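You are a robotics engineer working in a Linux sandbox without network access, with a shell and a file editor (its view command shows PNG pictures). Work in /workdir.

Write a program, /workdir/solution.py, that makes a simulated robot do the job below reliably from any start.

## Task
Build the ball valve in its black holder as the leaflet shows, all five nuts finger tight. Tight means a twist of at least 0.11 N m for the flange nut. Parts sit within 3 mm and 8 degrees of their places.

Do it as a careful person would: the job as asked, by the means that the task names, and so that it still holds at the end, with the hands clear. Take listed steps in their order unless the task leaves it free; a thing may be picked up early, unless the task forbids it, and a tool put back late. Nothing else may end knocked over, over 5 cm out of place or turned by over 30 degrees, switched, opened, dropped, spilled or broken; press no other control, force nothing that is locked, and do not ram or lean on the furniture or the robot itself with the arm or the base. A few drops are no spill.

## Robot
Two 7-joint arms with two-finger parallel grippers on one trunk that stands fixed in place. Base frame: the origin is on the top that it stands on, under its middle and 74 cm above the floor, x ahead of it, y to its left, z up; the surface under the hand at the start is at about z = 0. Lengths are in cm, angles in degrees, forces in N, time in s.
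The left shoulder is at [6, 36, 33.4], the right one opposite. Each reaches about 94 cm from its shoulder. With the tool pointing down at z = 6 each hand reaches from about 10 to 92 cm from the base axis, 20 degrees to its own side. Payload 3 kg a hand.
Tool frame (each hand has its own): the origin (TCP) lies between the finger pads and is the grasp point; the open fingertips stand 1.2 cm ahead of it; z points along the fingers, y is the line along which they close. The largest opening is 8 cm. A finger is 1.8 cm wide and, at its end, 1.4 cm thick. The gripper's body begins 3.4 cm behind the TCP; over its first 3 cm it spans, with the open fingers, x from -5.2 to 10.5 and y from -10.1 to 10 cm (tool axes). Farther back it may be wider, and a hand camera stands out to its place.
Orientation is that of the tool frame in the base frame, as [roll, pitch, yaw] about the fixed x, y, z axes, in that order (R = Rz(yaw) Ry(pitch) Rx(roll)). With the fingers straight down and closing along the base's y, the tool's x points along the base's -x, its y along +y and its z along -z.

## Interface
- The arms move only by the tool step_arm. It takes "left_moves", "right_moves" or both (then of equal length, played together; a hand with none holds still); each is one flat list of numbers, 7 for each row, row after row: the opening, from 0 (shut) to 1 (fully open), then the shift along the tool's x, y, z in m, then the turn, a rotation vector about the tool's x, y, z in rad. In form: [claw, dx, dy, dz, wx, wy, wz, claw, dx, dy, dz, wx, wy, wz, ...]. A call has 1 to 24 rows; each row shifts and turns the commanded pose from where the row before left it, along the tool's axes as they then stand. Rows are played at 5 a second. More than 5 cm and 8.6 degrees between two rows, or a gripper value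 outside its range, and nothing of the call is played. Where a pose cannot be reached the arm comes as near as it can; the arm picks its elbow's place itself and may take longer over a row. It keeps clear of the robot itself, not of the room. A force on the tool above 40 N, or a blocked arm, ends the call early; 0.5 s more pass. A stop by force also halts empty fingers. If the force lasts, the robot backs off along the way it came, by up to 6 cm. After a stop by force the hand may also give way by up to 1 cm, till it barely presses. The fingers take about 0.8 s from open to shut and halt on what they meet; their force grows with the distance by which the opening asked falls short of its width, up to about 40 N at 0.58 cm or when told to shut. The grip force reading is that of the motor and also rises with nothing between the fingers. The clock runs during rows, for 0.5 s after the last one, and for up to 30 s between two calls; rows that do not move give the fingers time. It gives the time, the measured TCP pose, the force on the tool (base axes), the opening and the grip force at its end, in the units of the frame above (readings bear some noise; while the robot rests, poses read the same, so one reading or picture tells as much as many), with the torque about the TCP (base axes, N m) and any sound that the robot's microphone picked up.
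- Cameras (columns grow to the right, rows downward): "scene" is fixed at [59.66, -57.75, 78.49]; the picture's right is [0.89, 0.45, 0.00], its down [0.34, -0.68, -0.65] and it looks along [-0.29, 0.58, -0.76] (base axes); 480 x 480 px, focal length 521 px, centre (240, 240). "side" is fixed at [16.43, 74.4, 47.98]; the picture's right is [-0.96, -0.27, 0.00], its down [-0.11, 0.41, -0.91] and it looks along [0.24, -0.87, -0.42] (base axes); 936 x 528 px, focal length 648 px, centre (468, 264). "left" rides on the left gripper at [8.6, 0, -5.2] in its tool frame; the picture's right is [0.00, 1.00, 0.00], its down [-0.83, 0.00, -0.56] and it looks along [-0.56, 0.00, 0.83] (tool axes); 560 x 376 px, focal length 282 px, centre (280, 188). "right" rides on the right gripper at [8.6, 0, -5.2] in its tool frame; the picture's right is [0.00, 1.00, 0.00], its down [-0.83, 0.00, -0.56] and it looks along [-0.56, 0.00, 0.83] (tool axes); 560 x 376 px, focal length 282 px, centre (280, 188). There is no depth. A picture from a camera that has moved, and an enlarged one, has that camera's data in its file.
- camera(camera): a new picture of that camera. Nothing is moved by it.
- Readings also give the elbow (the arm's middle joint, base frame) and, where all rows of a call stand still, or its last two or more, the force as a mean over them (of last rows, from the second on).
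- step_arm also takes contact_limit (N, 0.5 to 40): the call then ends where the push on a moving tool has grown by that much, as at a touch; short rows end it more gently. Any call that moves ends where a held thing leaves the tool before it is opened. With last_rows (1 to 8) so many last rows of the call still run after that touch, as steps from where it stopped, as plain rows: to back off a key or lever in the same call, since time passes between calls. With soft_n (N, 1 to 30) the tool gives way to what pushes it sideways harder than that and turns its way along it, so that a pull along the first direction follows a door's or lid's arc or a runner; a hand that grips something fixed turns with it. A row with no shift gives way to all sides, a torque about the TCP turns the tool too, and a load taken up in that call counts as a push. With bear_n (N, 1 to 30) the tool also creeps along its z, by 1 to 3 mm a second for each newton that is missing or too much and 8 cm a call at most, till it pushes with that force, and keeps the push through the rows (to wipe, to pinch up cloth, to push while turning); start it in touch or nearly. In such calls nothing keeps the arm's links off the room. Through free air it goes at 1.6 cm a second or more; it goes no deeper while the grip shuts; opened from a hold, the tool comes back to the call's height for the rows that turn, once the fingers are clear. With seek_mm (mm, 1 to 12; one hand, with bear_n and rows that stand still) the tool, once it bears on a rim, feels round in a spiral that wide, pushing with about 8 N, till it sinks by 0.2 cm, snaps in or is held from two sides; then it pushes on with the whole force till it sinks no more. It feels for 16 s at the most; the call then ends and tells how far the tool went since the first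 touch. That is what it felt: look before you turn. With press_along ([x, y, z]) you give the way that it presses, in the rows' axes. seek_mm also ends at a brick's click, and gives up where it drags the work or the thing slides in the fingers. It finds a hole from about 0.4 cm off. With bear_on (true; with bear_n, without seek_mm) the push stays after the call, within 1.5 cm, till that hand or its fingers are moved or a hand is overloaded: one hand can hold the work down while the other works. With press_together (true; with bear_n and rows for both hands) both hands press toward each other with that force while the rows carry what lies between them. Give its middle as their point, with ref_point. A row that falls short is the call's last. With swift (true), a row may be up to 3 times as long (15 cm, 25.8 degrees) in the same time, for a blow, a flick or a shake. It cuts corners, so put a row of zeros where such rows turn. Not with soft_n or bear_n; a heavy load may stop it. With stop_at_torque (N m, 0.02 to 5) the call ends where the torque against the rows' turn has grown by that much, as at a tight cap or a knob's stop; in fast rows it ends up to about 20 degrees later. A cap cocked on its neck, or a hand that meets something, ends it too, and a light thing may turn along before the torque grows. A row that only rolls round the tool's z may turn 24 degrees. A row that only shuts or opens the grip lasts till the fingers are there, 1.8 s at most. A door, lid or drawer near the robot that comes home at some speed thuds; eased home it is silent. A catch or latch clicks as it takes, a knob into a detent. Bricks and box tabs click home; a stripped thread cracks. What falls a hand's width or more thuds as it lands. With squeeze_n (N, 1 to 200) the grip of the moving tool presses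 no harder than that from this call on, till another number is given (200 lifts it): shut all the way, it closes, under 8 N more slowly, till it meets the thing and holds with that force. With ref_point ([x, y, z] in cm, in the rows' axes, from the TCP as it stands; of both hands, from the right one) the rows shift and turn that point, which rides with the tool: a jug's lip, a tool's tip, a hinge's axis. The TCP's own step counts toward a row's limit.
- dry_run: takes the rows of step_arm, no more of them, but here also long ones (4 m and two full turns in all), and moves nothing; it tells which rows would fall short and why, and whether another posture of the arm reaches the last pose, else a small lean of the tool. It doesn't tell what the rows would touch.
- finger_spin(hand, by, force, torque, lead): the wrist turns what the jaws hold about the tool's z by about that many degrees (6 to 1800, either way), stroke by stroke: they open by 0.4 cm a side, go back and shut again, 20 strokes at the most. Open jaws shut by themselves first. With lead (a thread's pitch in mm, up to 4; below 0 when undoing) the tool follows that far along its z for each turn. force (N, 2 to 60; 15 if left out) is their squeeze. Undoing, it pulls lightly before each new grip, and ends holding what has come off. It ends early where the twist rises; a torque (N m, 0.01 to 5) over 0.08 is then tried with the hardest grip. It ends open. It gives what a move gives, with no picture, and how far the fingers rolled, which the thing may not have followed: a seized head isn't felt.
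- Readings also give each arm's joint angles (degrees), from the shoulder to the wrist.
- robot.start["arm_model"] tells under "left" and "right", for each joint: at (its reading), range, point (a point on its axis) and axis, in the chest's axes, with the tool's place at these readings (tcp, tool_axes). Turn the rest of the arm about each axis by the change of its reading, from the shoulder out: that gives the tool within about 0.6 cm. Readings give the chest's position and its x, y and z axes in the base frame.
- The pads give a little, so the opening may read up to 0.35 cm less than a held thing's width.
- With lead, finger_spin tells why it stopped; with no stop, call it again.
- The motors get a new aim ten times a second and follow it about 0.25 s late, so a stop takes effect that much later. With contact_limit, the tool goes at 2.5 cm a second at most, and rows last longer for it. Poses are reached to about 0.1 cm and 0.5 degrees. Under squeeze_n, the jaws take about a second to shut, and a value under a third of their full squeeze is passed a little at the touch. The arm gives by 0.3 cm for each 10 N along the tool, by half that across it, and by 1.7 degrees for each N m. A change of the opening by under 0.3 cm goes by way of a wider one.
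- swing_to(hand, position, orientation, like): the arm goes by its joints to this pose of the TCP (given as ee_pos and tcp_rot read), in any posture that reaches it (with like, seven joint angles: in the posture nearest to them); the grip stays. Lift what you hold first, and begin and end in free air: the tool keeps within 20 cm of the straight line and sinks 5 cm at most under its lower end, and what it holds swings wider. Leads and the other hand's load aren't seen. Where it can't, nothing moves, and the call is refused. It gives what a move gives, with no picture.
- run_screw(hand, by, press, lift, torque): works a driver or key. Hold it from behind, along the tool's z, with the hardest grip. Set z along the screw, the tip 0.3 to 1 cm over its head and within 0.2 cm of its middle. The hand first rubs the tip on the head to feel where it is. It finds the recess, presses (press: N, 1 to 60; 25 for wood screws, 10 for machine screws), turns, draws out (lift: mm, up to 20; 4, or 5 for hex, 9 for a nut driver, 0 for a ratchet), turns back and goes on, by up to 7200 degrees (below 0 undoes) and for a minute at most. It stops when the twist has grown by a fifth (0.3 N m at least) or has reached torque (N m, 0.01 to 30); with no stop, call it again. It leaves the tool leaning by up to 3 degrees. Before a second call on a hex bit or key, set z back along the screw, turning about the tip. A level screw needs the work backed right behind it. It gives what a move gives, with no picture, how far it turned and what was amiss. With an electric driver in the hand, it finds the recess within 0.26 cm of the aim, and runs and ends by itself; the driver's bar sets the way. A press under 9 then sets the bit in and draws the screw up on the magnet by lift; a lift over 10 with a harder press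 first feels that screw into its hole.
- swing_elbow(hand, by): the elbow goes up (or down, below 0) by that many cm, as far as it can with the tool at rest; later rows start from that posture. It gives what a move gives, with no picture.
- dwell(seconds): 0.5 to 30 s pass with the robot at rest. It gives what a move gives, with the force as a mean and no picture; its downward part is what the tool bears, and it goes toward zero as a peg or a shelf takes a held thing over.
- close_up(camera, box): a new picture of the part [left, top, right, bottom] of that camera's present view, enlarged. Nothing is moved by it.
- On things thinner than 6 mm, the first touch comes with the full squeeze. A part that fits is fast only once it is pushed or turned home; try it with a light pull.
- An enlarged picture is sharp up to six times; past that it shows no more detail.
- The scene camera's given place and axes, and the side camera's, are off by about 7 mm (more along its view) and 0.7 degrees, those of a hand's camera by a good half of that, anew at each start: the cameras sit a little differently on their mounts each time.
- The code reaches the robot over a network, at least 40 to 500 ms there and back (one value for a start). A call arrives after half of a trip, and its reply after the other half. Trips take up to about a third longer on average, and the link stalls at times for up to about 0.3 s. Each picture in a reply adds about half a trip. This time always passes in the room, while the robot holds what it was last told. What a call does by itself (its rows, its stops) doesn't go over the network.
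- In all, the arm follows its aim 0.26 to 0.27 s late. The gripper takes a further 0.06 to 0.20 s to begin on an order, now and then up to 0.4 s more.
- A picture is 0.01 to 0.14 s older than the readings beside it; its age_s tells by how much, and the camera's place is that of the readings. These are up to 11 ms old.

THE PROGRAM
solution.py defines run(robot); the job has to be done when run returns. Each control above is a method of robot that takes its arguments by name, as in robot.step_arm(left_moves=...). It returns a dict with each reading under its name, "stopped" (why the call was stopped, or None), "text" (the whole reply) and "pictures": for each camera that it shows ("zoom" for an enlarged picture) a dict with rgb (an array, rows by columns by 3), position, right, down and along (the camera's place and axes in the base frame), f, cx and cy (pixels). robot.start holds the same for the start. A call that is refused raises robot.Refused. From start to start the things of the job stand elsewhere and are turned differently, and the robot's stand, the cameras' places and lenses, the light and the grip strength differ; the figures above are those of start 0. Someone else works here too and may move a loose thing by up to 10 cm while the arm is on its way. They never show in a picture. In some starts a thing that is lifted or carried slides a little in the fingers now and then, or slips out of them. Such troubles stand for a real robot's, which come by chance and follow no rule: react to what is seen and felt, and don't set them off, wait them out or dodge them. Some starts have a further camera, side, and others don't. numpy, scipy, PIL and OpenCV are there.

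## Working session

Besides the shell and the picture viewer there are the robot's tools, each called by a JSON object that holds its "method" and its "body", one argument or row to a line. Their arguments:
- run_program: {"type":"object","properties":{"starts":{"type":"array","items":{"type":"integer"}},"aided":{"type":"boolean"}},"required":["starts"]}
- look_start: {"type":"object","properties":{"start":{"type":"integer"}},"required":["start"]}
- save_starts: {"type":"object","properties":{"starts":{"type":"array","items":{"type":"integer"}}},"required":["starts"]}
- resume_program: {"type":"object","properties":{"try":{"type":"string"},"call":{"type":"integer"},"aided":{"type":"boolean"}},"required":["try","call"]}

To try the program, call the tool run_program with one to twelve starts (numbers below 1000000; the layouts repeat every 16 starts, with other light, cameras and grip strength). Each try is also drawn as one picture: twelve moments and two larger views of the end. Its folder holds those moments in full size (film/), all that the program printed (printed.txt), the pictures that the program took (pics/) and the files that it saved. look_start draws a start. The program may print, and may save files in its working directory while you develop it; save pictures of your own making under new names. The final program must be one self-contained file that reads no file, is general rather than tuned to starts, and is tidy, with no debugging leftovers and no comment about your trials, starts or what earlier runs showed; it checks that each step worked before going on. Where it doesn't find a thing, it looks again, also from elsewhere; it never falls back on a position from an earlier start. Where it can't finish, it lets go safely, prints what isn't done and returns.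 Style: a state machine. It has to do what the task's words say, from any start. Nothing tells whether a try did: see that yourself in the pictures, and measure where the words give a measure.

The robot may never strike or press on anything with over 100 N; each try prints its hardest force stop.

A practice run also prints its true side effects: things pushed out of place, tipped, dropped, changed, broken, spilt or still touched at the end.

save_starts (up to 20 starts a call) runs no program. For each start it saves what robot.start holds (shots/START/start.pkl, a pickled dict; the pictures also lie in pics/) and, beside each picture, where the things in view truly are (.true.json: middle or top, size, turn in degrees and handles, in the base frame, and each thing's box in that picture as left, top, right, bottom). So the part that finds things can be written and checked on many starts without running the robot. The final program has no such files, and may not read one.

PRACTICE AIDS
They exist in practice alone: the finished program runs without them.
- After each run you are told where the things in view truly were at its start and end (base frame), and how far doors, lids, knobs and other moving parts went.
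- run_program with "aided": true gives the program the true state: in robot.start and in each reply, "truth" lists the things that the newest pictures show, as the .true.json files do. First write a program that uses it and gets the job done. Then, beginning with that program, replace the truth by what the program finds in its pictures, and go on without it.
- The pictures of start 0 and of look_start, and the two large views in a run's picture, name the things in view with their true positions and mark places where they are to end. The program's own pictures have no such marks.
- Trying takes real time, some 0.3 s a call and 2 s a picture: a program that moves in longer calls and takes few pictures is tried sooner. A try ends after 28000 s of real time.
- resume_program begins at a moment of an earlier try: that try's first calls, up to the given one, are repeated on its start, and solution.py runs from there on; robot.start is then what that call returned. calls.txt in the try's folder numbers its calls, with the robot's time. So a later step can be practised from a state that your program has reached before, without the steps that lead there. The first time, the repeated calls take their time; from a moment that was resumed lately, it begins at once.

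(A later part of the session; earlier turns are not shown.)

```bash
cd /workdir; cat src/j_grips.py src/k_nuts.py
```

```text
# ---------------------------------------------------------------- grips

FINGERTIP = 1.2
HOVER = 4.5
STROKE = 60.0  # degrees that a nut is turned between two grips


@dataclass
class Pinch:
    """Where a part may be taken between the fingers, in the part's own frame."""
    centre: tuple
    width: float
    face: tuple  # half the level length and half the height of the faces that the pads meet
    depth: float  # how far the fingertips should reach past the centre
    slants: tuple  # pitches of the hand about the line along which the fingers close
    yaws: tuple = (0,)
    rolls: tuple = (0,)  # tilts of that line against the part
    asides: tuple = (0,)  # shifts of the hand across its pads
    cost: float = 0.0
    exact: bool = True  # if not, the part may shift as the pads close, and has to be laid down and taken anew
    endwise: bool = False  # the fingers close along the part's axis


def either_way(*angles):
    return tuple(sorted({sign * angle for angle in angles for sign in (1, -1)}))


def toppled(centre, diameter, face, height, yaws=(0,)):
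    """The pinches for a small round part that lies on its side or upside down."""
    return [Pinch(centre, diameter, face, 0.4, STEEP, yaws, asides=either_way(0, 0.4), cost=0.5, exact=False),
            Pinch((0, 0, 0), height, (0.4, 0.4 * diameter), 0.5, either_way(0, 15), yaws, either_way(0, 10),
                  cost=0.8, exact=False, endwise=True)]


LEVEL, LEANING = either_way(0, 4, 8, 12, 20), either_way(0, 10, 20, 30, 40)
STEEP = either_way(48, 56, 64, 72, 82, 100, 120, 135, 143)
ALL_ROUND = tuple(range(0, 180, 15))
PINCHES = {
    SEAT: [Pinch((0, 0, 1.5), 0.62, (1.2, 0.38), 0.6, LEANING, (90,)),
           Pinch((0, 0, 0.9), 3.8, (0.3, 0.5), 0.5, STEEP, cost=0.5, exact=False)],
    BALL: [Pinch((0, 0, 7.0), 0.81, (0.4, 0.45), 0.4, LEANING, (0, 90)),
           Pinch((0, 0, 5.4), 1.19, (0, 0.5), 0.5, either_way(35, 48, 56, 64, 72), ALL_ROUND, cost=0.8),
           Pinch((0, 0, 3.4), 1.19, (0, 0.5), 0.6, either_way(64, 82, 100), ALL_ROUND, cost=0.8, exact=False)],
    THRUST_WASHER: [Pinch((0, 0, 0), 2.2, (0, 0.135), 0.45, LEVEL)],
    GASKET: [Pinch((x, 0, 0), 5.6, (0.5, 0.1), 0.5, LEVEL, rolls=either_way(0, 3, 6, 9, 12), cost=cost)
             for x, cost in ((3.0, 0), (2.4, 0.3), (1.5, 0.6), (0, 1))],
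    BONNET: [Pinch((0, 0, 1.65), 2.8, (0, 0.6), 0.25, LEANING, ALL_ROUND)],
    NUT: [Pinch((0, 0, 0.05), 1.3, (0.35, 0.5), 0.25, LEANING),
          Pinch((0, 0, 0.05), 1.5, (0, 0.5), 0.25, LEANING, (30,), cost=0.5),
          *toppled((0, 0, -0.55), 1.66, (0, 0), 1.18, (0, 30))],
    PACKING_RING: [Pinch((0, 0, 0), 2.0, (0, 0.37), 0.22, LEANING), *toppled((0, 0, 0), 2.0, (0, 0.37), 0.76)],
    BUSH: [Pinch((0, 0, 0.25), 2.73, (0, 0.37), 0.3, LEANING), *toppled((0, 0, 0.25), 2.73, (0, 0.37), 1.28)],
    LEVER: [Pinch((x, 0, 0), 1.93, (0.9, 0.26), 0.6, LEANING, (yaw,), rolls, cost=cost, exact=rolls == (0,))
            for x, yaw, cost in ((-2.8, 0, 0), (-1.6, 0, 0.5), (0, 0, 1), (-2.8, 180, 2))
            for rolls in ((0,), either_way(12, 24))],
    STEEL_WASHER: [Pinch((0, 0, 0), 2.15, (0, 0.1), 0.3, LEVEL)],
}


class Grip:
    """One pinch with one attitude of the hand.  tool is the hand's pose in the part's frame."""

    def __init__(self, kind, pinch, yaw, slant, roll=0, aside=0):
        self.width, self.centre, self.exact = pinch.width, np.array(pinch.centre, float), pinch.exact
        self.cost = pinch.cost + abs(slant) / 90 + abs(roll) / 30 + abs(aside) / 2
        self.thin = 0 < pinch.face[1] < 0.15
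        self.full_bite = min(2 * pinch.face[1], 0.6) or 0.45
        level = frame(pinch.centre) @ turn(Z, yaw) @ turn(X, 90 * pinch.endwise)
        self.faces = apply(level, [[(a * pinch.face[0], side * pinch.width / 2, b * pinch.face[1])
                                    for a in (-1, 0, 1) for b in np.linspace(-1, 1, 7)] for side in (1, -1)])
        steep = slant not in LEANING + LEVEL
        depth = pinch.depth + pinch.width / 2 * abs(np.sin(np.radians(roll)))
        aside += 0 if steep else 0.4 * np.clip(slant / 30, -1, 1)
        self.tool = level @ turn(X, roll) @ pointing(0, slant) @ shift(aside, 0, depth - FINGERTIP)
        away = -self.tool[:3, 2] if steep else level[:3, 2]
        opening = pinch.width * (1 + abs(roll) / 100) + 0.1
        fingers = Shape(finger_blocks(opening), 5.0)
        for _ in range(30):
            deeper = frame(-0.1 * away) @ self.tool
            if max(fingers.depth(apply(inverse(deeper), kind.shape.rims[0])).max(),
                   kind.shape.depth(apply(deeper, finger_points(opening))).max()) < 0:
                break
            self.tool = frame(0.05 * away) @ self.tool

    def bite(self, held):
        """How deep the faces lie between the pads, as a share of a full bite.  held: the part in the tool's frame."""
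        x, _, z = np.moveaxis(apply(held, self.faces), -1, 0)
        return min(np.minimum(0.9 - np.abs(x), FINGERTIP - z).max(1).min() / self.full_bite, 1.0)

    def centred(self, held):
        """The part's pose in the tool's frame once the pads have closed on it."""
        centre = apply(held, self.centre)
        squared = align(held[:3, :3] @ self.tool[:3, 1], Y)
        return frame(centre * [1, 0, 1]) @ squared @ frame(-centre) @ held


@functools.cache
def grips_of(kind):
    grips = [Grip(kind, pinch, *way) for pinch in PINCHES[kind]
             for way in itertools.product(pinch.yaws, pinch.slants, pinch.rolls, pinch.asides)]
    return [grip for grip in grips if grip.bite(inverse(grip.tool)) > 0.35]


@dataclass(eq=False)
class Reach:
    """A pose of the tool for picking or placing, and the pose of the part that goes with it."""
    tool: np.ndarray
    part: np.ndarray
    cost: float
    lift: float  # how much higher the hand has to stay so as to touch nothing
    grip: Grip
    opening: float
    arm: Arm = None
    joints: np.ndarray = None

    @property
    def raised(self):
        return shift(z=self.lift) @ self.tool

    @property
    def held(self):
        return inverse(self.raised) @ self.part

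    def like(self, other):
        return self.arm is other.arm and angle_between(self.tool[:3, 2], other.tool[:3, 2]) < 15 \
            and angle_of(inverse(self.tool) @ other.tool) < 50


def lean_cost(tools):
    return np.degrees(np.arccos(np.clip(-tools[:, 2, 2], -1, 1))) / 70


def pick_options(grip, poses, least_bite, terrain):
    """The ways to close this grip on a part; poses are all the same to the eye."""
    tools = poses @ grip.tool
    usable = (tools[:, 2, 2] < -0.6) & (np.abs(tools[:, 2, 1]) < 0.6)
    poses, tools, found = poses[usable], tools[usable], {}
    for spare, extra in ((0.6, 0.4), (1.4, 0.0)) if usable.any() else ():
        gaps = terrain.hand_gaps(tools, grip.width, grip.width + spare)
        lifts = np.maximum((-0.07 if grip.thin else 0.08) - gaps[:, 0], 0)
        costs = grip.cost + extra + lean_cost(tools) + (gaps[:, 1:] + lifts[:, None] < -0.02) @ [0.6, 0.2]
        for k, (pose, tool, lift, cost) in enumerate(zip(poses, tools, lifts, costs)):
            option = Reach(tool, pose, cost, lift, grip, grip.width + spare)
            bite = grip.bite(option.held)
            option.cost += 2.5 * (1 - bite)
            if bite > least_bite and (k not in found or option.cost < found[k].cost):
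                found[k] = option
    return list(found.values())


def place_options(grip, held, goals, terrain):
    """The ways to bring the held part to one of the goals, or to just above it."""
    tools = goals.poses @ inverse(held)
    usable = (tools[:, 2, 2] < -0.3) & (np.abs(tools[:, 2, 1]) < 0.6)
    poses, tools = goals.poses[usable], tools[usable]
    if not usable.any():
        return []
    lifts = np.maximum(0.1 - terrain.hand_gaps(tools, grip.width, grip.width + 0.8), 0)
    tight = lifts[:, 1] > goals.drop
    chosen = np.where(tight, lifts[:, 0], lifts[:, 1])
    costs = 0.4 * tight + 0.15 * (lifts[:, 2] > goals.drop) + 0.6 * chosen / goals.drop + 0.5 * lean_cost(tools)
    return [Reach(tool, pose, cost, lift, grip, grip.width + 0.8)
            for tool, pose, cost, lift in zip(tools, poses, costs + goals.costs[usable], chosen) if lift <= goals.drop]


def reachable(arm, options, above):
    """Those of the options that the arm reaches, also from so far above, with their postures; the best first."""
    if not options:
        return []
    tools = np.array([option.raised for option in options])
    joints, margins = arm.postures(np.concatenate([tools, shift(z=above) @ tools]))
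    joints, margins = joints[:len(tools)], margins.reshape(2, -1).min(0)
    costs = 0.06 * np.maximum(18 - margins, 0) + 0.06 * np.abs(joints - arm.joints).max(1)
    found = [replace(option, cost=option.cost + cost, arm=arm, joints=posture)
             for option, cost, posture, margin in zip(options, costs, joints, margins) if margin > 4]
    return cheapest(found)


def cheapest(options, count=None):
    return sorted(options, key=lambda option: option.cost)[:count]


def diverse(options, count):
    """The best options, passing over those that are much like a better one."""
    chosen = []
    for option in cheapest(options):
        if len(chosen) < count and not any(option.like(other) for other in chosen):
            chosen.append(option)
    return chosen


def plan(bench, grips, poses, least_bite, goals, terrain):
    """Ways to pick a part from which the same arm can bring it to one of the goals, the best first."""
    choices, plans = [], []
    for grip in grips:
        picks = cheapest(pick_options(grip, poses, least_bite, terrain))
        places = cheapest(place_options(grip, picks[0].held, goals, terrain), 40) if picks else []
        if places:
            choices.append((picks[0].cost + places[0].cost, picks, places))
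    for least, picks, places in sorted(choices, key=lambda choice: choice[0]):
        if plans and least > cheapest(plans)[0].cost + (-0.2 if len(diverse(plans, 6)) == 6 else 1.0):
            break
        for arm in bench.arms:
            starts = reachable(arm, picks, 10)
            ends = reachable(arm, places, 8) if starts else []
            for start in starts if ends else []:
                onward = min(end.cost + 0.08 * np.abs(end.joints - start.joints).max() for end in ends)
                plans.append(replace(start, cost=start.cost + onward + bench.awkwardness(arm, start.part[:3, 3])))
    return diverse(plans, 6)


def free_options(bench, options, point):
    """The options that an arm which is not steadying the lever reaches, the best first."""
    return cheapest([replace(option, cost=option.cost + bench.awkwardness(arm, point))
                     for arm in bench.arms if not arm.steadying for option in reachable(arm, options, 10)])


def spin_options(bench, nut, home):
    """Upright poses of the hand round a nut that is home, from which it can roll half a stroke either way."""
    grip, terrain, options = cheapest(grips_of(NUT))[0], bench.terrain(without=NUT.shape), []
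    rolls = np.array([turn(Z, roll) for roll in np.linspace(-0.6, 0.7, 7) * STROKE])
    for yaw in range(0, 360, 10):
        tool = home @ turn(Z, yaw) @ grip.tool
        gaps = terrain.hand_gaps(tool @ rolls, 1.3, 2.1).min(0)
        if gaps[0] > 0:
            behind_stem = angle_between(tool[:2, 0], (bench.holder - home)[:2, 3]) < 45 and home[2, 3] < 10
            cost = (gaps[1:] < 0) @ [1.0, 0.3] + 0.4 * behind_stem
            options.append(Reach(tool, home, cost, max(nut[2, 3] - home[2, 3], 0), grip, 2.1))
    return diverse([option for option in free_options(bench, options, nut[:3, 3])
                    if option.arm.chain.margin(option.joints, 6) > STROKE], 4)


def squaring_options(bench, ball):
    """Ways to take the square of the stem, above the gland bush."""
    terrain, options = bench.terrain(without=BALL.shape), []
    for yaw, slant in itertools.product(range(0, 360, 90), either_way(0, 10, 20)):
        grip = Grip(BALL, PINCHES[BALL][0], yaw, slant)
        lift = max(0.15 - terrain.hand_gaps(ball[None] @ grip.tool, 0.8, 2.4)[0, 0], 0)
        if lift < 0.4:
            options.append(Reach(ball @ grip.tool, ball, grip.cost + lift, lift, grip, 2.4))
    return diverse(free_options(bench, options, ball[:3, 3]), 4)


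def steadying_options(bench, lever):
    """Ways to set the fingers as a fork round the lever's end, which leave room for the other hand above the stem."""
    pinch, terrain, options = Pinch((2.7, 0, 0), 1.93, (0.9, 0.26), 1.2, ()), bench.terrain(without=LEVER.shape), []
    arm = max(bench.arms, key=lambda arm: arm.base @ lever[:3, 0])
    for (yaw, side), slant in itertools.product(((0, 1), (180, -1)), (25, 35, 45, 55, 65, 75)):
        grip = Grip(LEVER, pinch, yaw, side * slant)
        if terrain.hand_gaps(lever[None] @ grip.tool, 4.0)[0, 2] > 0:
            options.append(Reach(lever @ grip.tool, lever, abs(slant - 55) / 30 + 0.5 * (side > 0), 0.0, grip, 4.0))
    return reachable(arm, options, 8)


# ---------------------------------------------------------------- turning nuts

THREAD_PITCH = 0.125
SNUG = 0.1  # the twist, in N m, that ends the quick strokes
TIGHT = 0.17  # the twist that a nut is left with
TIGHT_ENOUGH = 0.135  # what has to do where the fingers keep slipping on the hexagon


class Spanner:
    """A hand that stands round a nut and turns it.  Rolls count clockwise as seen from above."""

    def __init__(self, bench, reach, nut):
        self.bench, self.arm, self.reach, self.nut = bench, reach.arm, reach, nut
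        self.needed = TIGHT
        self.turned = 0.0  # degrees rolled with the hardest grip

    @property
    def height(self):
        """Of the nut above its place."""
        return max(self.nut[2, 3] - self.reach.part[2, 3], 0.0)

    def tool(self, roll):
        axis = self.reach.part[:3, 3]
        return shift(z=self.height) @ frame(axis) @ turn(Z, -roll) @ frame(-axis) @ self.reach.tool

    def fasten(self):
        """Run the nut down, tighten it and draw back."""
        self.arm.sink_to(self.tool(-STROKE / 2))
        snug = self.height < 0.2
        for _ in range(30):
            self.measure()
            before = self.height
            if not snug:
                stopped = self.spin(STROKE, 1.1, stop_at_torque=SNUG)
                snug = stopped or before < 0.22
            elif (twist := self.tighten()) < self.needed:
                snug = twist > 0.06 or before < 0.1
                self.needed = max(self.needed - 0.012 * (twist > TIGHT_ENOUGH), TIGHT_ENOUGH)
            elif before > 0.3:  # jammed on the way down
                self.spin(-STROKE, 0)
                snug = False
            else:
                self.measure()
                self.arm.move(shift(z=HOVER) @ self.arm.aim)
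                return
        raise Trouble("it does not get tight")

    def spin(self, stroke, claw, **options):
        """One turn in quick strokes; says whether they were stopped."""
        arm, rows = self.arm, []
        if angle_of(inverse(arm.pose) @ self.tool(-stroke / 2)) > 3 or distance(arm.pose, self.tool(0)) > 0.04:
            arm.home_in(self.tool(-stroke / 2))
        for opening, degrees, sink in ((claw, stroke, THREAD_PITCH * stroke / 360), (self.reach.opening, -stroke, 0)) * 6:
            arm.claw = opening
            rows += arm.pause() + arm.rolls(degrees, sink)
        stopped = arm.play(rows, **options)
        if stopped:
            arm.set_opening(self.reach.opening)
        return bool(stopped)

    def tighten(self):
        """One slow stroke with the hardest grip, set square on the flats.  Returns the twist that the nut bore."""
        arm = self.arm
        roll = wrap(yaw_of(self.tool(0) @ inverse(self.reach.grip.tool)) - yaw_of(self.nut) + 5, 60) - 5
        arm.home_in(self.tool(roll))
        arm.set_opening(0)
        narrowest, twist, borne = arm.opening, SNUG, 0.0
        while roll < 0.6 * STROKE and borne < self.needed and 0.9 < arm.opening < narrowest + 0.1:
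            degrees = float(np.clip(60 * (TIGHT - twist), 3, 8))
            arm.play(arm.rolls(degrees, THREAD_PITCH * degrees / 360))
            roll, self.turned = roll + degrees, self.turned + degrees
            twist = (twist + 3 * arm.torque) / 4
            if twist > self.needed - 0.055:
                twist = arm.steady_torque()
            narrowest, borne = min(narrowest, arm.opening), max(borne, twist)
        arm.set_opening(self.reach.opening)
        return borne

    def measure(self):
        """Follow the nut's height and the turn of its hexagon; the stem may hide it at some rolls."""
        poses = [self.nut @ turn(Z, yaw) for yaw in range(0, 60, 10)]
        for roll in (None, -STROKE / 2, STROKE / 2, 0):
            if roll is not None:
                self.arm.home_in(self.tool(roll))
            view = self.bench.close_view(self.arm, self.nut[:3, 3], 4.2).without(NUT.shape)
            found = search(NUT.shape, poses, [view], grid(0, 1, np.arange(-0.25, 0.16, 0.04)), 0.05)[:2]
            nut, worth = best_fit(NUT, [pose for _, pose in found], [view], (0.02, 0.02, 0.1, 0.5, 0.5, 8))
            if worth > 0.85:
                self.nut = nut
                return
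        raise Trouble("it is no longer to be seen")
```

```bash
cd /workdir; cat src/h_arm.py src/i_bench.py
```

```text
# ---------------------------------------------------------------- the arms

CRUISE = 33.0  # the height from which a hand may swing freely over the leaflet
WIDE_OPEN = 8.0
DOWN = turn(Y, 180)
FOLDED, ERECT = (-45, 0, 100, 0, 125, 0), (0, 0, 55, 0, 125, 0)  # joints two to seven


def pointing(yaw, pitch=0.0):
    """Fingers down, the camera looking toward yaw; a positive pitch steepens its view."""
    return turn(Z, yaw) @ turn(Y, pitch) @ DOWN


def at_height(pose, z):
    return shift(z=z - pose[2, 3]) @ pose


class Arm:
    """One arm with its gripper and camera.  Both arms share the readings."""

    def __init__(self, robot, name, readings):
        self.robot, self.name, self.readings = robot, name, readings
        chest = frame(readings["chest position"], np.transpose(readings["chest axes"]))
        self.chain = Chain(readings["arm_model"][name], chest)
        self.base = self.chain.points[0] * [1, 1, 0]
        self.mount = np.eye(4)
        self.camera_offset = np.zeros(3)
        self.aim = self.pose
        self.claw = WIDE_OPEN
        self.parked = None
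        self.room = None
        self.steadying = False

    @property
    def pose(self):
        rotation = Rotation.from_euler("xyz", self.readings[f"{self.name}_tcp_rot"], degrees=True)
        return frame(self.readings[f"{self.name}_ee_pos"], rotation.as_matrix())

    @property
    def joints(self):
        return np.radians(self.readings[f"{self.name}_joint angles"])

    @property
    def opening(self):
        return self.readings[f"{self.name}_opening"]

    @property
    def torque(self):
        """About the vertical."""
        return self.readings[f"{self.name}_wrist_torque"][2]

    def steady_torque(self):
        """The mean of several fresh readings."""
        samples = []
        for _ in range(5):
            self.play(self.pause())
            samples.append(self.torque)
        return float(np.mean(samples))

    def bearing(self, point):
        return np.degrees(np.arctan2(*(point - self.base)[1::-1]))

    def postures(self, poses):
        """A roomy elbow-up posture for each pose, and its degrees to the nearest joint limit (-1: out of reach)."""
        elbows = np.repeat([0.0, 40.0, -40.0], len(poses))
        goals = np.tile(poses, (3, 1, 1))
        joints, reached = self.chain.solve(goals, self.chain.seeds(goals, elbows), 30, 0.1)
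        margins = np.where(reached, self.chain.margin(joints), -1).reshape(3, -1)
        best = np.argmax(np.minimum(margins, 8) - [[0], [0.5], [0.5]], axis=0)
        each = np.arange(len(poses))
        return joints.reshape(3, -1, 7)[best, each], margins[best, each]

    def rolls(self, degrees, sink):
        """Quick rows that roll the tool about its own axis and shift it along that."""
        count = int(np.ceil(abs(degrees) / 23.5))
        return [[self.claw / WIDE_OPEN, 0, 0, sink / 100 / count, 0, 0, np.radians(degrees) / count]] * count

    def rows(self, poses, step, turn_step=8.0):
        rows, last = [], self.aim
        for pose in poses:
            count = int(np.ceil(max(distance(last, pose) / step, angle_of(inverse(last) @ pose) / turn_step, 1e-3)))
            path = [between(last, pose, k / count) for k in range(count + 1)]
            for a, b in zip(path, path[1:]):
                change = inverse(a) @ b
                rows.append([self.claw / WIDE_OPEN, *(change[:3, 3] / 100), *rotvec(change)])
            last = pose
        return rows

    def play(self, rows, **options):
        """Play rows and return why they were stopped, if they were."""
        stopped = None
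        for first in range(0, len(rows), 24):
            batch = np.array(rows[first:first + 24], float)
            reply = self.robot.step_arm(**{f"{self.name}_moves": batch.ravel().tolist()}, **options)
            self.readings.update(reply)
            self.parked, stopped = None, reply["stopped"]
            for row in batch:
                self.aim = self.aim @ frame(100 * row[1:4], Rotation.from_rotvec(row[4:]).as_matrix())
            if stopped or distance(self.aim, self.pose) > 0.3 or angle_of(inverse(self.aim) @ self.pose) > 5:
                self.aim = self.pose
                return stopped or "out of reach"
        return stopped

    def move(self, *poses, step=4.0, turn_step=8.0, **options):
        return self.play(self.rows(poses, step, turn_step), **options)

    def home_in(self, *poses, **options):
        """A move whose first stretch makes up for how far the tool now stands from its aim."""
        lag = self.aim @ inverse(self.pose)
        return self.move(*[lag @ pose for pose in poses], **options)

    def sink_to(self, pose):
        """Come straight down to the pose, ever more gently, unless something is in the way."""
        return self.move(shift(z=1.6) @ pose, step=1.5) or self.move(shift(z=0.45) @ pose, step=0.25, contact_limit=4) \
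            or self.home_in(pose, step=0.15, contact_limit=4)

    def feel_in(self):
        """Bear down lightly and feel round till what is held sinks in."""
        self.play(self.pause(2), bear_n=6, seek_mm=3, press_along=(-self.aim[2, :3]).tolist())
        self.aim = self.pose

    def can_move(self, *poses):
        rows = np.array(self.rows(poses, 1e3, 1e3))
        return "fall short" not in self.robot.dry_run(**{f"{self.name}_moves": rows.ravel().tolist()})["text"]

    def pause(self, count=1):
        """Rows that stand still, so that the fingers can move."""
        return [[self.claw / WIDE_OPEN, 0, 0, 0, 0, 0, 0]] * count

    def set_opening(self, opening):
        self.claw = min(opening, WIDE_OPEN)
        return self.play(self.pause(2))

    def rise(self, height=CRUISE):
        if self.aim[2, 3] < height - 1 and self.move(at_height(self.aim, height)):
            self.move(at_height(self.aim, height))

    def swing(self, pose, joints):
        """Go by the joints, if that way is clear of the room, and say whether it got there."""
        way = self.chain.forward(np.linspace(self.joints, joints, 16)[2:])[0]
        if self.room.hand_gaps(way, WIDE_OPEN)[:, 2].min() < 0:
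            return False
        angles = Rotation.from_matrix(pose[:3, :3]).as_euler("xyz", degrees=True)
        try:
            reply = self.robot.swing_to(hand=self.name, position=pose[:3, 3].tolist(), orientation=angles.tolist(),
                                        like=np.degrees(joints).tolist())
        except self.robot.Refused:
            return False
        self.readings.update(reply)
        arrived = not reply["stopped"] and distance(pose, self.pose) < 0.3
        self.aim, self.parked = pose if arrived else self.pose, None
        return arrived

    def stand(self, posture, heading):
        joints = np.radians([np.clip(heading, -155, 155) * self.chain.axes[0, 2], *posture])
        return self.swing(self.chain.forward(joints[None])[0][0], joints)

    def travel(self, pose, joints):
        """Rise and swing to a high pose, if need be by way of the folded posture."""
        self.rise()
        if self.swing(pose, joints):
            return True
        if not all(self.stand(FOLDED, self.bearing(at[:3, 3])) for at in (self.aim, pose)):
            return False
        return self.swing(pose, joints)

    def get_above(self, tool, joints):
        """Travel to a high pose from which the tool can sink straight to this pose, and say whether it can."""
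        for height in (CRUISE, CRUISE - 6, CRUISE - 12):
            high = at_height(tool, max(height, tool[2, 3] + 6))
            (posture,), (reached,) = self.chain.solve(high[None], joints[None])
            if reached and self.chain.margin(posture) > 2:
                return self.travel(high, posture) and self.can_move(tool)
        return False

    def park(self, away_from):
        """Fold up; if the other arm is to work close by, turn away from there as well."""
        side = np.sign(self.base[1])
        near = np.linalg.norm((away_from - self.base)[:2]) < 38
        wanted = side * (np.clip(side * self.bearing(2 * self.base - away_from) % 360, 90, 150) if near else 15)
        if self.steadying or self.parked is not None and (not near or abs(wanted - self.parked) < 15):
            return
        if self.parked is None:
            self.rise()
            self.stand(FOLDED, self.bearing(self.aim[:3, 3]))
        if self.stand(FOLDED, wanted):
            if near:
                self.stand(ERECT, wanted)
            self.parked = wanted

    def picture(self, point=None, size=None):
        """A view from the hand's camera, enlarged round the point so that it is size cm high."""
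        if point is None:
            reply = self.robot.camera(camera=self.name)
        else:
            lens = self.readings["lenses"][self.name]
            local = apply(inverse(self.pose @ CAMERA @ self.mount), point)
            whole = np.array(lens["rgb"].shape[1::-1])
            box = whole * np.clip(size * lens["f"] / local[2] / whole[1], 1 / 6, 1)
            corner = np.clip(local[:2] / local[2] * lens["f"] + whole / 2 - box / 2, 0, whole - box)
            reply = self.robot.close_up(camera=self.name, box=np.r_[corner, corner + box].round().astype(int).tolist())
        picture, = reply["pictures"].values()
        view = View({**picture, "position": picture["position"] - self.camera_offset}, self.mount)
        view.blockers.append((Shape(finger_blocks(self.opening), 5.0), self.pose))
        return view


# ---------------------------------------------------------------- what is known of the bench


class Trouble(Exception):
    """Something did not go as it should."""


@dataclass
class Goals:
    """Poses to which a part may be brought, what each costs, and from how high above them it may be let go."""
    poses: np.ndarray
    costs: np.ndarray
    drop: float


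class Bench:
    """Where things stand, and the looking that finds it out."""

    WALL = Shape([block((-150, 150), (47, 60), (0, 200))], 50.0)
    TABLE = np.array([(x, y, 0) for x in np.arange(-45, 54, 2.5) for y in np.arange(-30, 29, 2.5)])

    def __init__(self, robot, wanted):
        readings = {**robot.start, "lenses": robot.start["pictures"]}
        self.arms = [Arm(robot, name, readings) for name in ("left", "right")]
        self.active = None
        self.holder = self.leaflet = self.room = self.ground = None
        self.calibrated = False
        self.wanted = wanted  # the kind of each part that is still loose
        self.built = {}  # the poses of the parts that are in place, by their shapes
        self.spots = []
        self.blanks = []  # spots that turned out to be nothing
        self.chart()

    def bulky(self):
        bodies = [(TRUNK, np.eye(4))] + [(ARM_FOOT, frame(arm.base)) for arm in self.arms]
        bodies += [(Shape(HAND_BLOCKS + finger_blocks(arm.opening), 5.0), arm.pose) for arm in self.arms if arm.steadying]
        return bodies + ([] if self.leaflet is None else [(LEAFLET_STAND, self.leaflet)])

    def fixed(self):
        return [] if self.holder is None else [(shape, self.holder) for shape in (HOLDER, TRAYS, RACKS, PEGS)]

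    def scenery(self):
        return self.bulky() + self.fixed() + ([] if self.holder is None else [(self.WALL, self.holder)])

    def assembly(self):
        return [(shape, pose) for shape, poses in self.built.items() for pose in poses]

    def chart(self):
        self.room = Terrain(self.scenery() + self.assembly())
        self.ground = Terrain([] if self.holder is None else [(TRAYS, self.holder), (SHOULDERS, self.holder)])
        for arm in self.arms:
            arm.room = self.room

    def terrain(self, without=None):
        """Everything on the table but one spot or one built part's shape."""
        return Terrain(self.scenery() + [body for body in self.assembly() if body[0] is not without]
                       + [spot.body for spot in self.spots if spot is not without])

    def blocked(self, view):
        """The view, knowing what may stand in its way."""
        view.blockers += [(RACKS, self.holder), (HOLDER, self.holder)] + self.assembly()
        return view

    def close_view(self, arm, point, size):
        return self.blocked(arm.picture(point, size))

    def other(self, arm):
        return self.arms[1 - self.arms.index(arm)]

    def use(self, arm, *points):
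        """Get the other arm out of the way of work at these points."""
        other = self.other(arm)
        other.park(min(points, key=lambda point: np.linalg.norm(point - other.base)))
        self.active = arm

    def awkwardness(self, arm, point):
        return 0.02 * abs(np.linalg.norm(point - arm.base) - 47) + 0.28 * (arm is not self.active)

    def arms_for(self, point):
        """Both arms, the better placed one first."""
        return sorted(self.arms, key=lambda arm: self.awkwardness(arm, point))

    def look(self, arm, point, size, unlike=(), pitches=(0, 16, 32), height=CRUISE):
        """A view of the point from a high place, from another side than the earlier views, or None."""
        poses = np.array([aimed(pointing(arm.bearing(point) + yaw, pitch), point, height)
                          for yaw in range(-180, 180, 30) for pitch in pitches])
        eyes = (poses @ CAMERA)[:, :3, 3]
        joints, margins = arm.postures(poses)
        usable = (margins > 3) & (self.room.hand_gaps(poses, WIDE_OPEN)[:, 2] > 2)
        costs = np.abs(joints - arm.joints).max(1) + 3 * np.array([not self.room.in_sight(point, eye) for eye in eyes])
        costs += 0.03 * (pitches[-1] - np.tile(pitches, 12)) * (size > 20)
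        for view in unlike:
            costs += 0.12 * np.maximum(42 - np.array([angle_between(eye - point, view.eye - point) for eye in eyes]), 0)
        for k in [k for k in np.argsort(costs) if usable[k]][:4]:
            self.use(arm, point)
            if arm.travel(poses[k], joints[k]):
                return self.masked(arm.picture(point, size) if size < 70 else arm.picture())
        return None

    def masked(self, view):
        for shape, pose in self.bulky():
            view.mask(shape.solids, pose)
        return view

    def find_fixtures(self):
        """Find the holder, the trays and the leaflet, and calibrate both hand cameras on the holder."""
        for point in np.array([[34, 0, 0], [34, 25, 0], [34, -25, 0], [50, 0, 0], [25, 0, 0]], float):
            arm = self.arms_for(point)[0]
            view = self.look(arm, point, 70, pitches=(32,), height=43)
            self.holder = find_holder(view) if view else None
            if self.holder is not None:
                break
        else:
            raise Trouble("the holder is not to be seen")
        self.chart()
        views = []
        for x in (0, -15, 15, 0):
            views += filter(None, [self.look(arm, apply(self.holder, [x, 17, 3]), 70, views, (16, 32), 43)])
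            self.leaflet = find_leaflet(views, self.holder) if views else None
            if self.leaflet is not None:
                break
        else:
            raise Trouble("the leaflet is not to be seen")
        self.chart()
        self.calibrate()

    def calibrate(self):
        middle = apply(self.holder, [0, 0, 4])
        views, offsets = {}, []
        for arm in sorted(self.arms, key=lambda arm: arm is not self.active):
            self.use(arm, middle)
            views[arm] = []
            for yaw, pitch, height, aside in ((0, 30, CRUISE, 17), (0, 30, CRUISE, -17), (-80, 5, CRUISE, 0),
                                              (80, 5, CRUISE, 0), (70, 15, 15, 0), (0, 5, 15, 0), (-70, 15, 15, 0)):
                choices = np.array([aimed(pointing(arm.bearing(middle) + yaw + extra, pitch), middle, height) @ shift(y=aside)
                                    for extra in (0, -20, 20, -40, 40)])
                high = np.array([at_height(pose, CRUISE) for pose in choices])
                joints, margins = arm.postures(np.concatenate([high, choices]))
                usable = (margins.reshape(2, -1).min(0) > 3) & (self.room.hand_gaps(choices, WIDE_OPEN)[:, 2] > 2)
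                for k in np.flatnonzero(usable)[:2]:
                    if arm.travel(high[k], joints[k]) and (height == CRUISE or not arm.move(choices[k])):
                        views[arm].append(arm.picture(middle, 17))
                        offsets.append(views[arm][-1].reported[:3, 3] - (arm.pose @ CAMERA)[:3, 3])
                        break
        offset = np.median(offsets, axis=0)
        for view in itertools.chain(*views.values()):
            view.reported = shift(*-offset) @ view.reported
        mounts, self.holder = calibrate(views, self.holder)
        for arm in self.arms:
            arm.mount, arm.camera_offset = mounts[arm], arm.camera_offset + offset
            if len(views[arm]) < 4 or support(HOLDER_MARKS, self.holder, views[arm], 0.06) < 0.5:
                raise Trouble(f"the {arm.name} camera could not be calibrated")
        self.calibrated = True
        self.chart()

    def sweep(self, points):
        """Views from above that between them show these points of the table."""
        points = points[Terrain(self.bulky() + [(HOLDER, self.holder)]).height(points, 2) < 1]
        views, tries = [], np.zeros(len(points))
        while len(points):
            nearer = np.argmin([np.linalg.norm(points - arm.base, axis=1) for arm in self.arms], axis=0)
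            own = (nearer == self.arms.index(self.active)) ^ (tries == 1)
            arm = self.active = self.active if own.any() else self.other(self.active)
            pool = points[own] if own.any() else points
            near = np.linalg.norm(pool[:, None] - pool, axis=2) < 15
            group = pool[near[np.argmax(near.sum(1))]]
            middle = group[np.argmin(np.linalg.norm(group - group.mean(0), axis=1))]
            view = self.look(arm, middle, 29, height=CRUISE + 4)
            tries[np.linalg.norm(points - middle, axis=1) < 8] += 1
            left = tries < 3
            if view:
                view.mask(HOLDER.solids, self.holder)
                views.append(view)
                left &= ~view.shows(points, 20)
            points, tries = points[left], tries[left]
        return views

    def survey(self, around=None, radius=16):
        """Note what lies on the table, or on the part of it round a point."""
        area = apply(self.holder, self.TABLE) if around is None else around * [1, 1, 0] + grid(radius, 2.5)
        area = area[apply(inverse(self.holder), area)[:, 1] < 30]
        views = self.sweep(area)
        racked = [spot for spot in self.spots if spot.kind is SEAT]
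        for view in views:
            view.mask(LEAFLET_STAND.solids, self.leaflet, 8)
            for shape, pose in [(RACKS, self.holder)] + self.assembly() + [spot.body for spot in racked]:
                view.mask(shape.solids, pose, 2)
        self.spots = [spot for spot in self.spots if spot in racked or np.linalg.norm(area - spot.point, axis=1).min() > 4]
        wanted = [kind for kind in KINDS if self.wanted.count(kind) > len(racked) * (kind is SEAT)]
        self.spots += find_spots(views, area, self.spots + self.blanks, wanted, self.ground)
        pegs = apply(self.holder, PEGS.rims[0])
        for spot in self.spots:
            if not spot.views and np.linalg.norm((pegs - spot.point)[:, :2], axis=1).min() < 1:
                spot.guesses = {kind: (pose, worth - 0.15) for kind, (pose, worth) in spot.guesses.items()}

    def note_racks(self):
        """The racks' places are worth a close look in any case."""
        for kind, (x, y) in zip((SEAT, SEAT, BALL), (*SEAT_RACKS, BALL_CUP)):
            pose = self.holder @ shift(x, y, 0.8 - kind.lowest(UPRIGHT))
            if kind in self.wanted and not any(spot.covers(pose[:3, 3], 1) for spot in self.spots):
                self.spots.append(Spot(pose[:3, 3], {kind: (pose, 0.8)}))

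    def examine(self, spot, kind):
        """Look closely at a spot to learn what lies there, and just how."""
        point, size = spot.guesses[kind][0][:3, 3], 2 * kind.reach + 5
        kinds = [each for each in spot.guesses if each is kind or each in self.wanted and spot.merit(each) > 0.6]
        views = []
        for arm in self.arms_for(point):
            while len(views) < 3 and (view := self.look(arm, point, size, views)):
                views.append(self.blocked(view))
                if len(views) > 1:
                    spot.guesses = {each: locate(each, views, point, 1.5, self.ground, each is kind) for each in kinds}
                    if not 0.6 < spot.merit(kind) < 0.95:
                        break
            if len(views) > 1:
                break
        spot.views = views
        if len(views) < 2 or spot.kind is None or spot.merit(spot.kind) < 0.8:
            self.spots.remove(spot)
            self.blanks.append(Spot(point, {kind: (frame(point), 0.0)}))
            return False
        found = spot.kind
        spot.guesses = {found: (settled(found, spot.pose, views, self.ground), spot.merit(found))}
        spot.point = spot.pose[:3, 3]
        self.spots = [other for other in self.spots if other.views or not spot.covers(other.pose[:3, 3], 0.5)]
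        return found is kind

    def find(self, kind, passed=()):
        """A part of this kind, freshly examined.  Where one has gone from its spot, it is sought round there."""
        self.blanks = []
        for surveys in range(3):
            if surveys:
                self.note_racks()
                self.survey()
            for _ in range(8):
                spots = [spot for spot in self.spots if spot.promise(kind) > 0.3 and spot not in passed]
                if not spots:
                    break
                spot = max(spots, key=lambda spot: spot.promise(kind))
                sure = spot.kind is kind and spot.merit(kind) > 0.85
                if self.examine(spot, kind):
                    if self.wanted.count(kind) == 1:
                        self.forget(kind, spot)
                    return spot
                if sure and spot not in self.spots:
                    self.survey(spot.point)
        raise Trouble(f"no {kind.name} is to be seen")

    def resting_places(self, kind, arm, terrain):
        """Goals on two open stretches of the table.  Upright is best; a part on its side should point at the arm."""
        points = apply(self.holder, self.TABLE)
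        under = terrain.height(points[:, None] + grid(min(kind.reach, 7.5) + 2.5, 0.7), 2)
        crowding = (terrain.height(points[:, None] + grid(22, 3)) > 5).mean(1)
        costs = 8 * crowding + [self.awkwardness(arm, point) for point in points]
        costs += 100 * ((np.ptp(under, axis=1) > 0.1) | (under.max(1) > 1))
        rests = [rest for rest in kind.rests if tilt_of(rest) < 1 or 85 < tilt_of(rest) < 105]
        if kind in (NUT, PACKING_RING, BUSH):  # these drop upright from a slant
            rests += spun([turn(Y, tilt) @ turn(Z, 30) for tilt in (18, 30)], 20)
        poses, worths = [], []
        for _ in range(2):
            k = np.argmin(costs)
            for rest in rests:
                poses.append(shift(*points[k, :2], under[k].max() - kind.lowest(rest)) @ rest)
                astray = angle_between(rest[:3, 2], arm.base - points[k]) / 90
                worths.append(tilt_of(rest) / 50 + (1 + astray) * (tilt_of(rest) > 60))
            costs += 50 * (np.linalg.norm(points - points[k], axis=1) < 15)
        poses = (np.array(poses)[:, None] @ np.array(kind.twins)).reshape(-1, 4, 4)
        return Goals(poses, np.repeat(worths, len(kind.twins)), 0.3 if kind in (BALL, SEAT) else 0.7)

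    def forget(self, kind, but):
        """No other spot can be of this kind."""
        for spot in self.spots:
            if spot is not but:
                spot.guesses.pop(kind, None)
        self.spots = [spot for spot in self.spots if spot.guesses]


def aimed(attitude, point, height):
    """The tool pose of this attitude and height whose camera looks at the point."""
    camera = attitude @ CAMERA
    away = (height + camera[2, 3] - point[2]) / camera[2, 2]
    return frame(point + away * camera[:3, 2] - camera[:3, 3]) @ attitude
```

```bash
cd /workdir; cat dev/e4.py dev/hooks.py dev/mk.sh dev/lg.sh dev/off.py; cat /tmp/p4a.txt /tmp/p4b.txt
```

```text
# ---- job hooks
import io, os
NAMES={'valve seat':'seat','valve ball':'ball','bonnet gasket':'gasket','valve bonnet':'bonnet','flange nut':'nut','valve lever':'lever'}
def idmap(robot):
    D={'robot':robot}
    for i,K in enumerate(KINDS):
        D['k%d'%i]=K; D['s%d'%i]=K.shape
    for i,S in enumerate(STEPS): D['step%d'%i]=S
    for n in 'HOLDER HOLDER_MARKS RACKS SHOULDERS PEGS TRAYS LEAFLET_STAND'.split(): D[n]=globals()[n]
    return D
def save_ck(job,state,robot):
    R={id(v):k for k,v in idmap(robot).items()}
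    class P(pickle.Pickler):
        def persistent_id(s,o):
            if id(o) in R: return R[id(o)]
            if isinstance(o,Terrain): return 'none'
            if isinstance(o,type) and o.__name__ in globals() and globals()[o.__name__] is o: return 'cls:'+o.__name__
        def reducer_override(s,o):
            if type(o).__name__ in globals() and globals()[type(o).__name__] is type(o) and hasattr(o,'__dict__'):
                d=dict(o.__dict__)
                if isinstance(o,View): d['_gradients']={}; d['_responses']={}
                return object.__new__,(type(o),),d
            return NotImplemented
    rd=job.bench.arms[0].readings; rd.pop('pictures',None)
    with open('ck%04d_%s.pkl'%(DEV['calls'],state),'wb') as f: P(f).dump((job,state,DEV['calls'],DEV['n']))
def load_ck(path,robot):
    D=idmap(robot)
    class U(pickle.Unpickler):
        def persistent_load(s,k): return None if k=='none' else globals()[k[4:]] if k.startswith('cls:') else D[k]
    job,state,DEV['calls'],DEV['n']=U(open(path,'rb')).load()
    job.bench.chart()
    return job,state
def hf(job,T):
    L=inverse(job.bench.holder)@T; return '%s yaw %.1f tilt %.1f'%(L[:3,3].round(2),yaw_of(L),tilt_of(L))
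def truths(job,names=None,near=None,r=8):
    out=[]
    for t in DEV.get('now') or []:
        n=NAMES.get(t['name'],t['name']); c=np.array(t['centre'])
        if (names is None or n in names) and np.linalg.norm((c-near)[:2])<r and 'housing' not in n and 'leaflet' not in n:
            out.append('%s %s y%d t%d'%(n[:6],apply(inverse(job.bench.holder),c).round(1),wrap(t['yaw']-yaw_of(job.bench.holder)),t['tilt']))
    return '; '.join(out)
def wrap_method(cls,name,after):
    f=getattr(cls,name)
    def g(self,*a,**k):
        pre=dict(self.__dict__); r=f(self,*a,**k); after(self,r,pre,*a,**k); return r
    g.__name__=name; setattr(cls,name,g)
JOB=[None]
def _held(j,r,pre):
    d=inverse(pre['held'])@j.held; fo=j.kind.focus
    log('  held v%d'%DEV['n'],'same' if not r else 'MOVED %s rot %s'%((apply(j.held,fo)-apply(pre['held'],fo)).round(2),np.degrees(rotvec(j.held@inverse(pre['held']))).round(1)),apply(j.held,fo).round(2),'open %.2f |'%j.arm.opening,*[apply(inverse(j.arm.pose),t['centre']).round(1) for t in DEV.get('now') or [] if NAMES.get(t['name'],t['name'])==j.kind.name and np.linalg.norm(t['centre']-j.arm.pose[:3,3])<7])
wrap_method(Job,'measure_held',_held)
wrap_method(Job,'measure_stem',lambda j,r,pre,V: BALL.shape in j.bench.built and log('  stem',[v.id for v in V],'top',apply(inverse(j.bench.holder)@j.ball,[0,0,9.15]).round(2),'yaw %.1f'%j.stem_yaw(),'|',truths(j,['ball'],j.ball[:3,3])))
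wrap_method(Job,'seek_placed',lambda j,r,pre,V: log('  placed',[v.id for v in V],hf(j,r[0]),'h %.2f merit %.2f'%(j.height(r[0]),r[1]),'|',truths(j,[j.kind.name],r[0][:3,3],5 if j.kind is LEVER else 1.8)))
wrap_method(Job,'measure_nut',lambda j,r,pre: log('  nut v%d'%DEV['n'],hf(j,j.placed),'h %.2f merit %.2f'%(j.height(j.placed),r),'|',truths(j,['nut'],j.placed[:3,3],1.5)))
wrap_method(Job,'approach',lambda j,r,pre,O,*p: log('  approach',len(O),None if r is None else '#%d %s cost %.1f lean %.0f yaw %.0f lift %.2f w %.2f'%([o is r for o in O].index(True),r.arm.name,r.cost,angle_between(r.tool[:3,2],-Z),yaw_of(r.tool@DOWN),r.lift,r.grip.width)))
wrap_method(Job,'close_on',lambda j,r,pre,reach,part: log('  gripped %.2f'%j.arm.opening,'refit',(part[:3,3]-reach.part[:3,3]).round(2),'err',(inverse(shift(z=reach.lift)@part@inverse(reach.part)@reach.tool)@j.arm.pose)[:3,3].round(2),'F',j.arm.readings[j.arm.name+'_contact_force']))
def _isin(j,r,pre):
    P=j.arm.pose@j.held; h=j.height(P)
    log('  in' if r else '  NOT IN','h %.2f'%h,'off',(apply(P,j.kind.focus)-apply(j.goal(h),j.kind.focus))[:2].round(2),'F',j.arm.readings[j.arm.name+'_contact_force'],'T',j.arm.readings[j.arm.name+'_wrist_torque'])
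wrap_method(Job,'is_in',_isin)
wrap_method(Bench,'examine',lambda b,r,pre,spot,kind: log('  examine',kind.name,r,[v.id for v in spot.views],hf(JOB[0],spot.pose),{k.name[:6]:round(g[1],2) for k,g in spot.guesses.items()},'|',truths(JOB[0],None,spot.pose[:3,3],2.6 if kind is LEVER else 1.5)))
wrap_method(Bench,'survey',lambda b,r,pre,*a: log('  survey',a,' '.join('%s%.2f(%.0f,%.0f)'%(s.kind.name[:4],s.merit(s.kind),*apply(inverse(b.holder),s.point)[:2]) for s in b.spots if s.kind)))
_Trouble_init=Trouble.__init__
def _t(self,*a): log('  TROUBLE',*a); _Trouble_init(self,*a)
Trouble.__init__=_t
MAXSET=2; MAXREAL=2700
def STOP(job,state): return job.setbacks>=MAXSET or time.time()-DEV['t0']>MAXREAL
def run(robot):
    spy=Spy(robot); state='survey'
    try:
        if 'arm_model' in robot.start and not os.path.exists('/workdir/dev/resume_%s'%robot.start.get('time')): job=Job(spy)
        else:
            job,state=load_ck(open('/workdir/dev/resume.txt').read().strip(),spy)
            job.bench.arms[0].readings.update({k:v for k,v in robot.start.items() if k!='pictures'})
        JOB[0]=job; state=getattr(job,state)
        while state:
            log(state.__name__.upper(),job.kind.name if job.todo else '','cpu %.0f real %.0f'%(time.process_time(),time.time()-DEV['t0']))
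            if state.__name__ not in ('tick_off','recover'): save_ck(job,state.__name__,spy)
            if STOP and STOP(job,state): break
            state=job.advance(state)
        print('left:',len(job.todo),'sim %.0f cpu %.0f'%(DEV['time'],time.process_time()))
    except Exception: log(traceback.format_exc()); print(traceback.format_exc()[-300:])
# ---- development hooks
import pickle, time, traceback
np.set_printoptions(precision=2,suppress=True,linewidth=200)
LOG=open('log.txt','w')
DEV=dict(calls=0,time=0.,truth={},n=0,t0=time.time())
def log(*a): print('[%d %.0fs]'%(DEV['calls'],DEV['time']),*a,file=LOG,flush=True)
class Spy:
    def __init__(s,robot): s._r=robot; s.start=robot.start; s.Refused=robot.Refused
    def __getattr__(s,name):
        f=getattr(s._r,name)
        def call(**kw):
            DEV['calls']+=1
            try: r=f(**kw)
            except s.Refused as e:
                DEV['calls']-=1; log('REFUSED',name,kw.get('hand'),np.round(kw.get('position',0),1),str(e)[:200]); raise
            DEV['time']=r.get('time',DEV['time']); DEV['last']=r
            for t in r.get('truth') or []: DEV['truth'][(t['name'],tuple(t['centre']))]=t
            if r.get('truth'): DEV['now']=r['truth']
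            if name not in('camera','close_up'):
                ex=[l for l in r['text'].split('\n') if l and not l.startswith(('time','left_','right_','chest','stops so')) and 'allow a turn' not in l and 'every row is in reach' not in l]
                if ex: log('   !',name,['touch' if 'changed by as much' in e else e[:260] for e in ex])
            return r
        return call
_picture=Arm.picture
def picture(self,point=None,size=None):
    v=_picture(self,point,size); DEV['n']+=1; v.id=DEV['n']; v.hand=self.name
    pickle.dump(dict(rgb=v.rgb,f=v.f,centre=v.centre,reported=v.reported,pose=v.pose,tool=self.pose,opening=self.opening,hand=self.name,truth=DEV['last'].get('truth'),point=point,size=size,call=DEV['calls'],tag=DEV.get('tag')),open('v%03d.pkl'%v.id,'wb'))
    return v
Arm.picture=picture
cd /workdir; cat src/*.py dev/hooks.py $1 > solution.py
#!/bin/sh
# condensed log: lg.sh RUN [from] [to]
grep -v "step_arm \['touch'\]" /workdir/runs/$1/log.txt | sed -n "${2:-1},${3:-\$}p" | sed 's/stopped in row \([0-9]*\) ([a-z]* hand):/row\1/; s/array(//g; s/  */ /g; s/\[ /[/g; s/ \]/]/g' | cut -c1-${W:-210}
# offline access to checkpoints: exec this, then job,state=ck(run,name)
exec(open('/workdir/dev/vis.py').read())
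import io,os,traceback
DEV=dict(calls=0,n=0)
def log(*a): print(*a)
_s=open('/workdir/dev/e4.py').read(); exec(_s[:_s.index('def truths(')])
class _R:
    class Refused(Exception): pass
def ck(run,name):
    f=sorted(glob.glob(f'/workdir/runs/{run}/ck{name}*.pkl'))[0]
    return load_ck(f,_R())
def lw(run,i,job=None):
    v=lv(run,i); v.masked[:]=0; v.blockers.append((Shape(finger_blocks(v.raw['opening']),5.0),v.raw['tool']))
    return job.bench.blocked(v) if job else v
```

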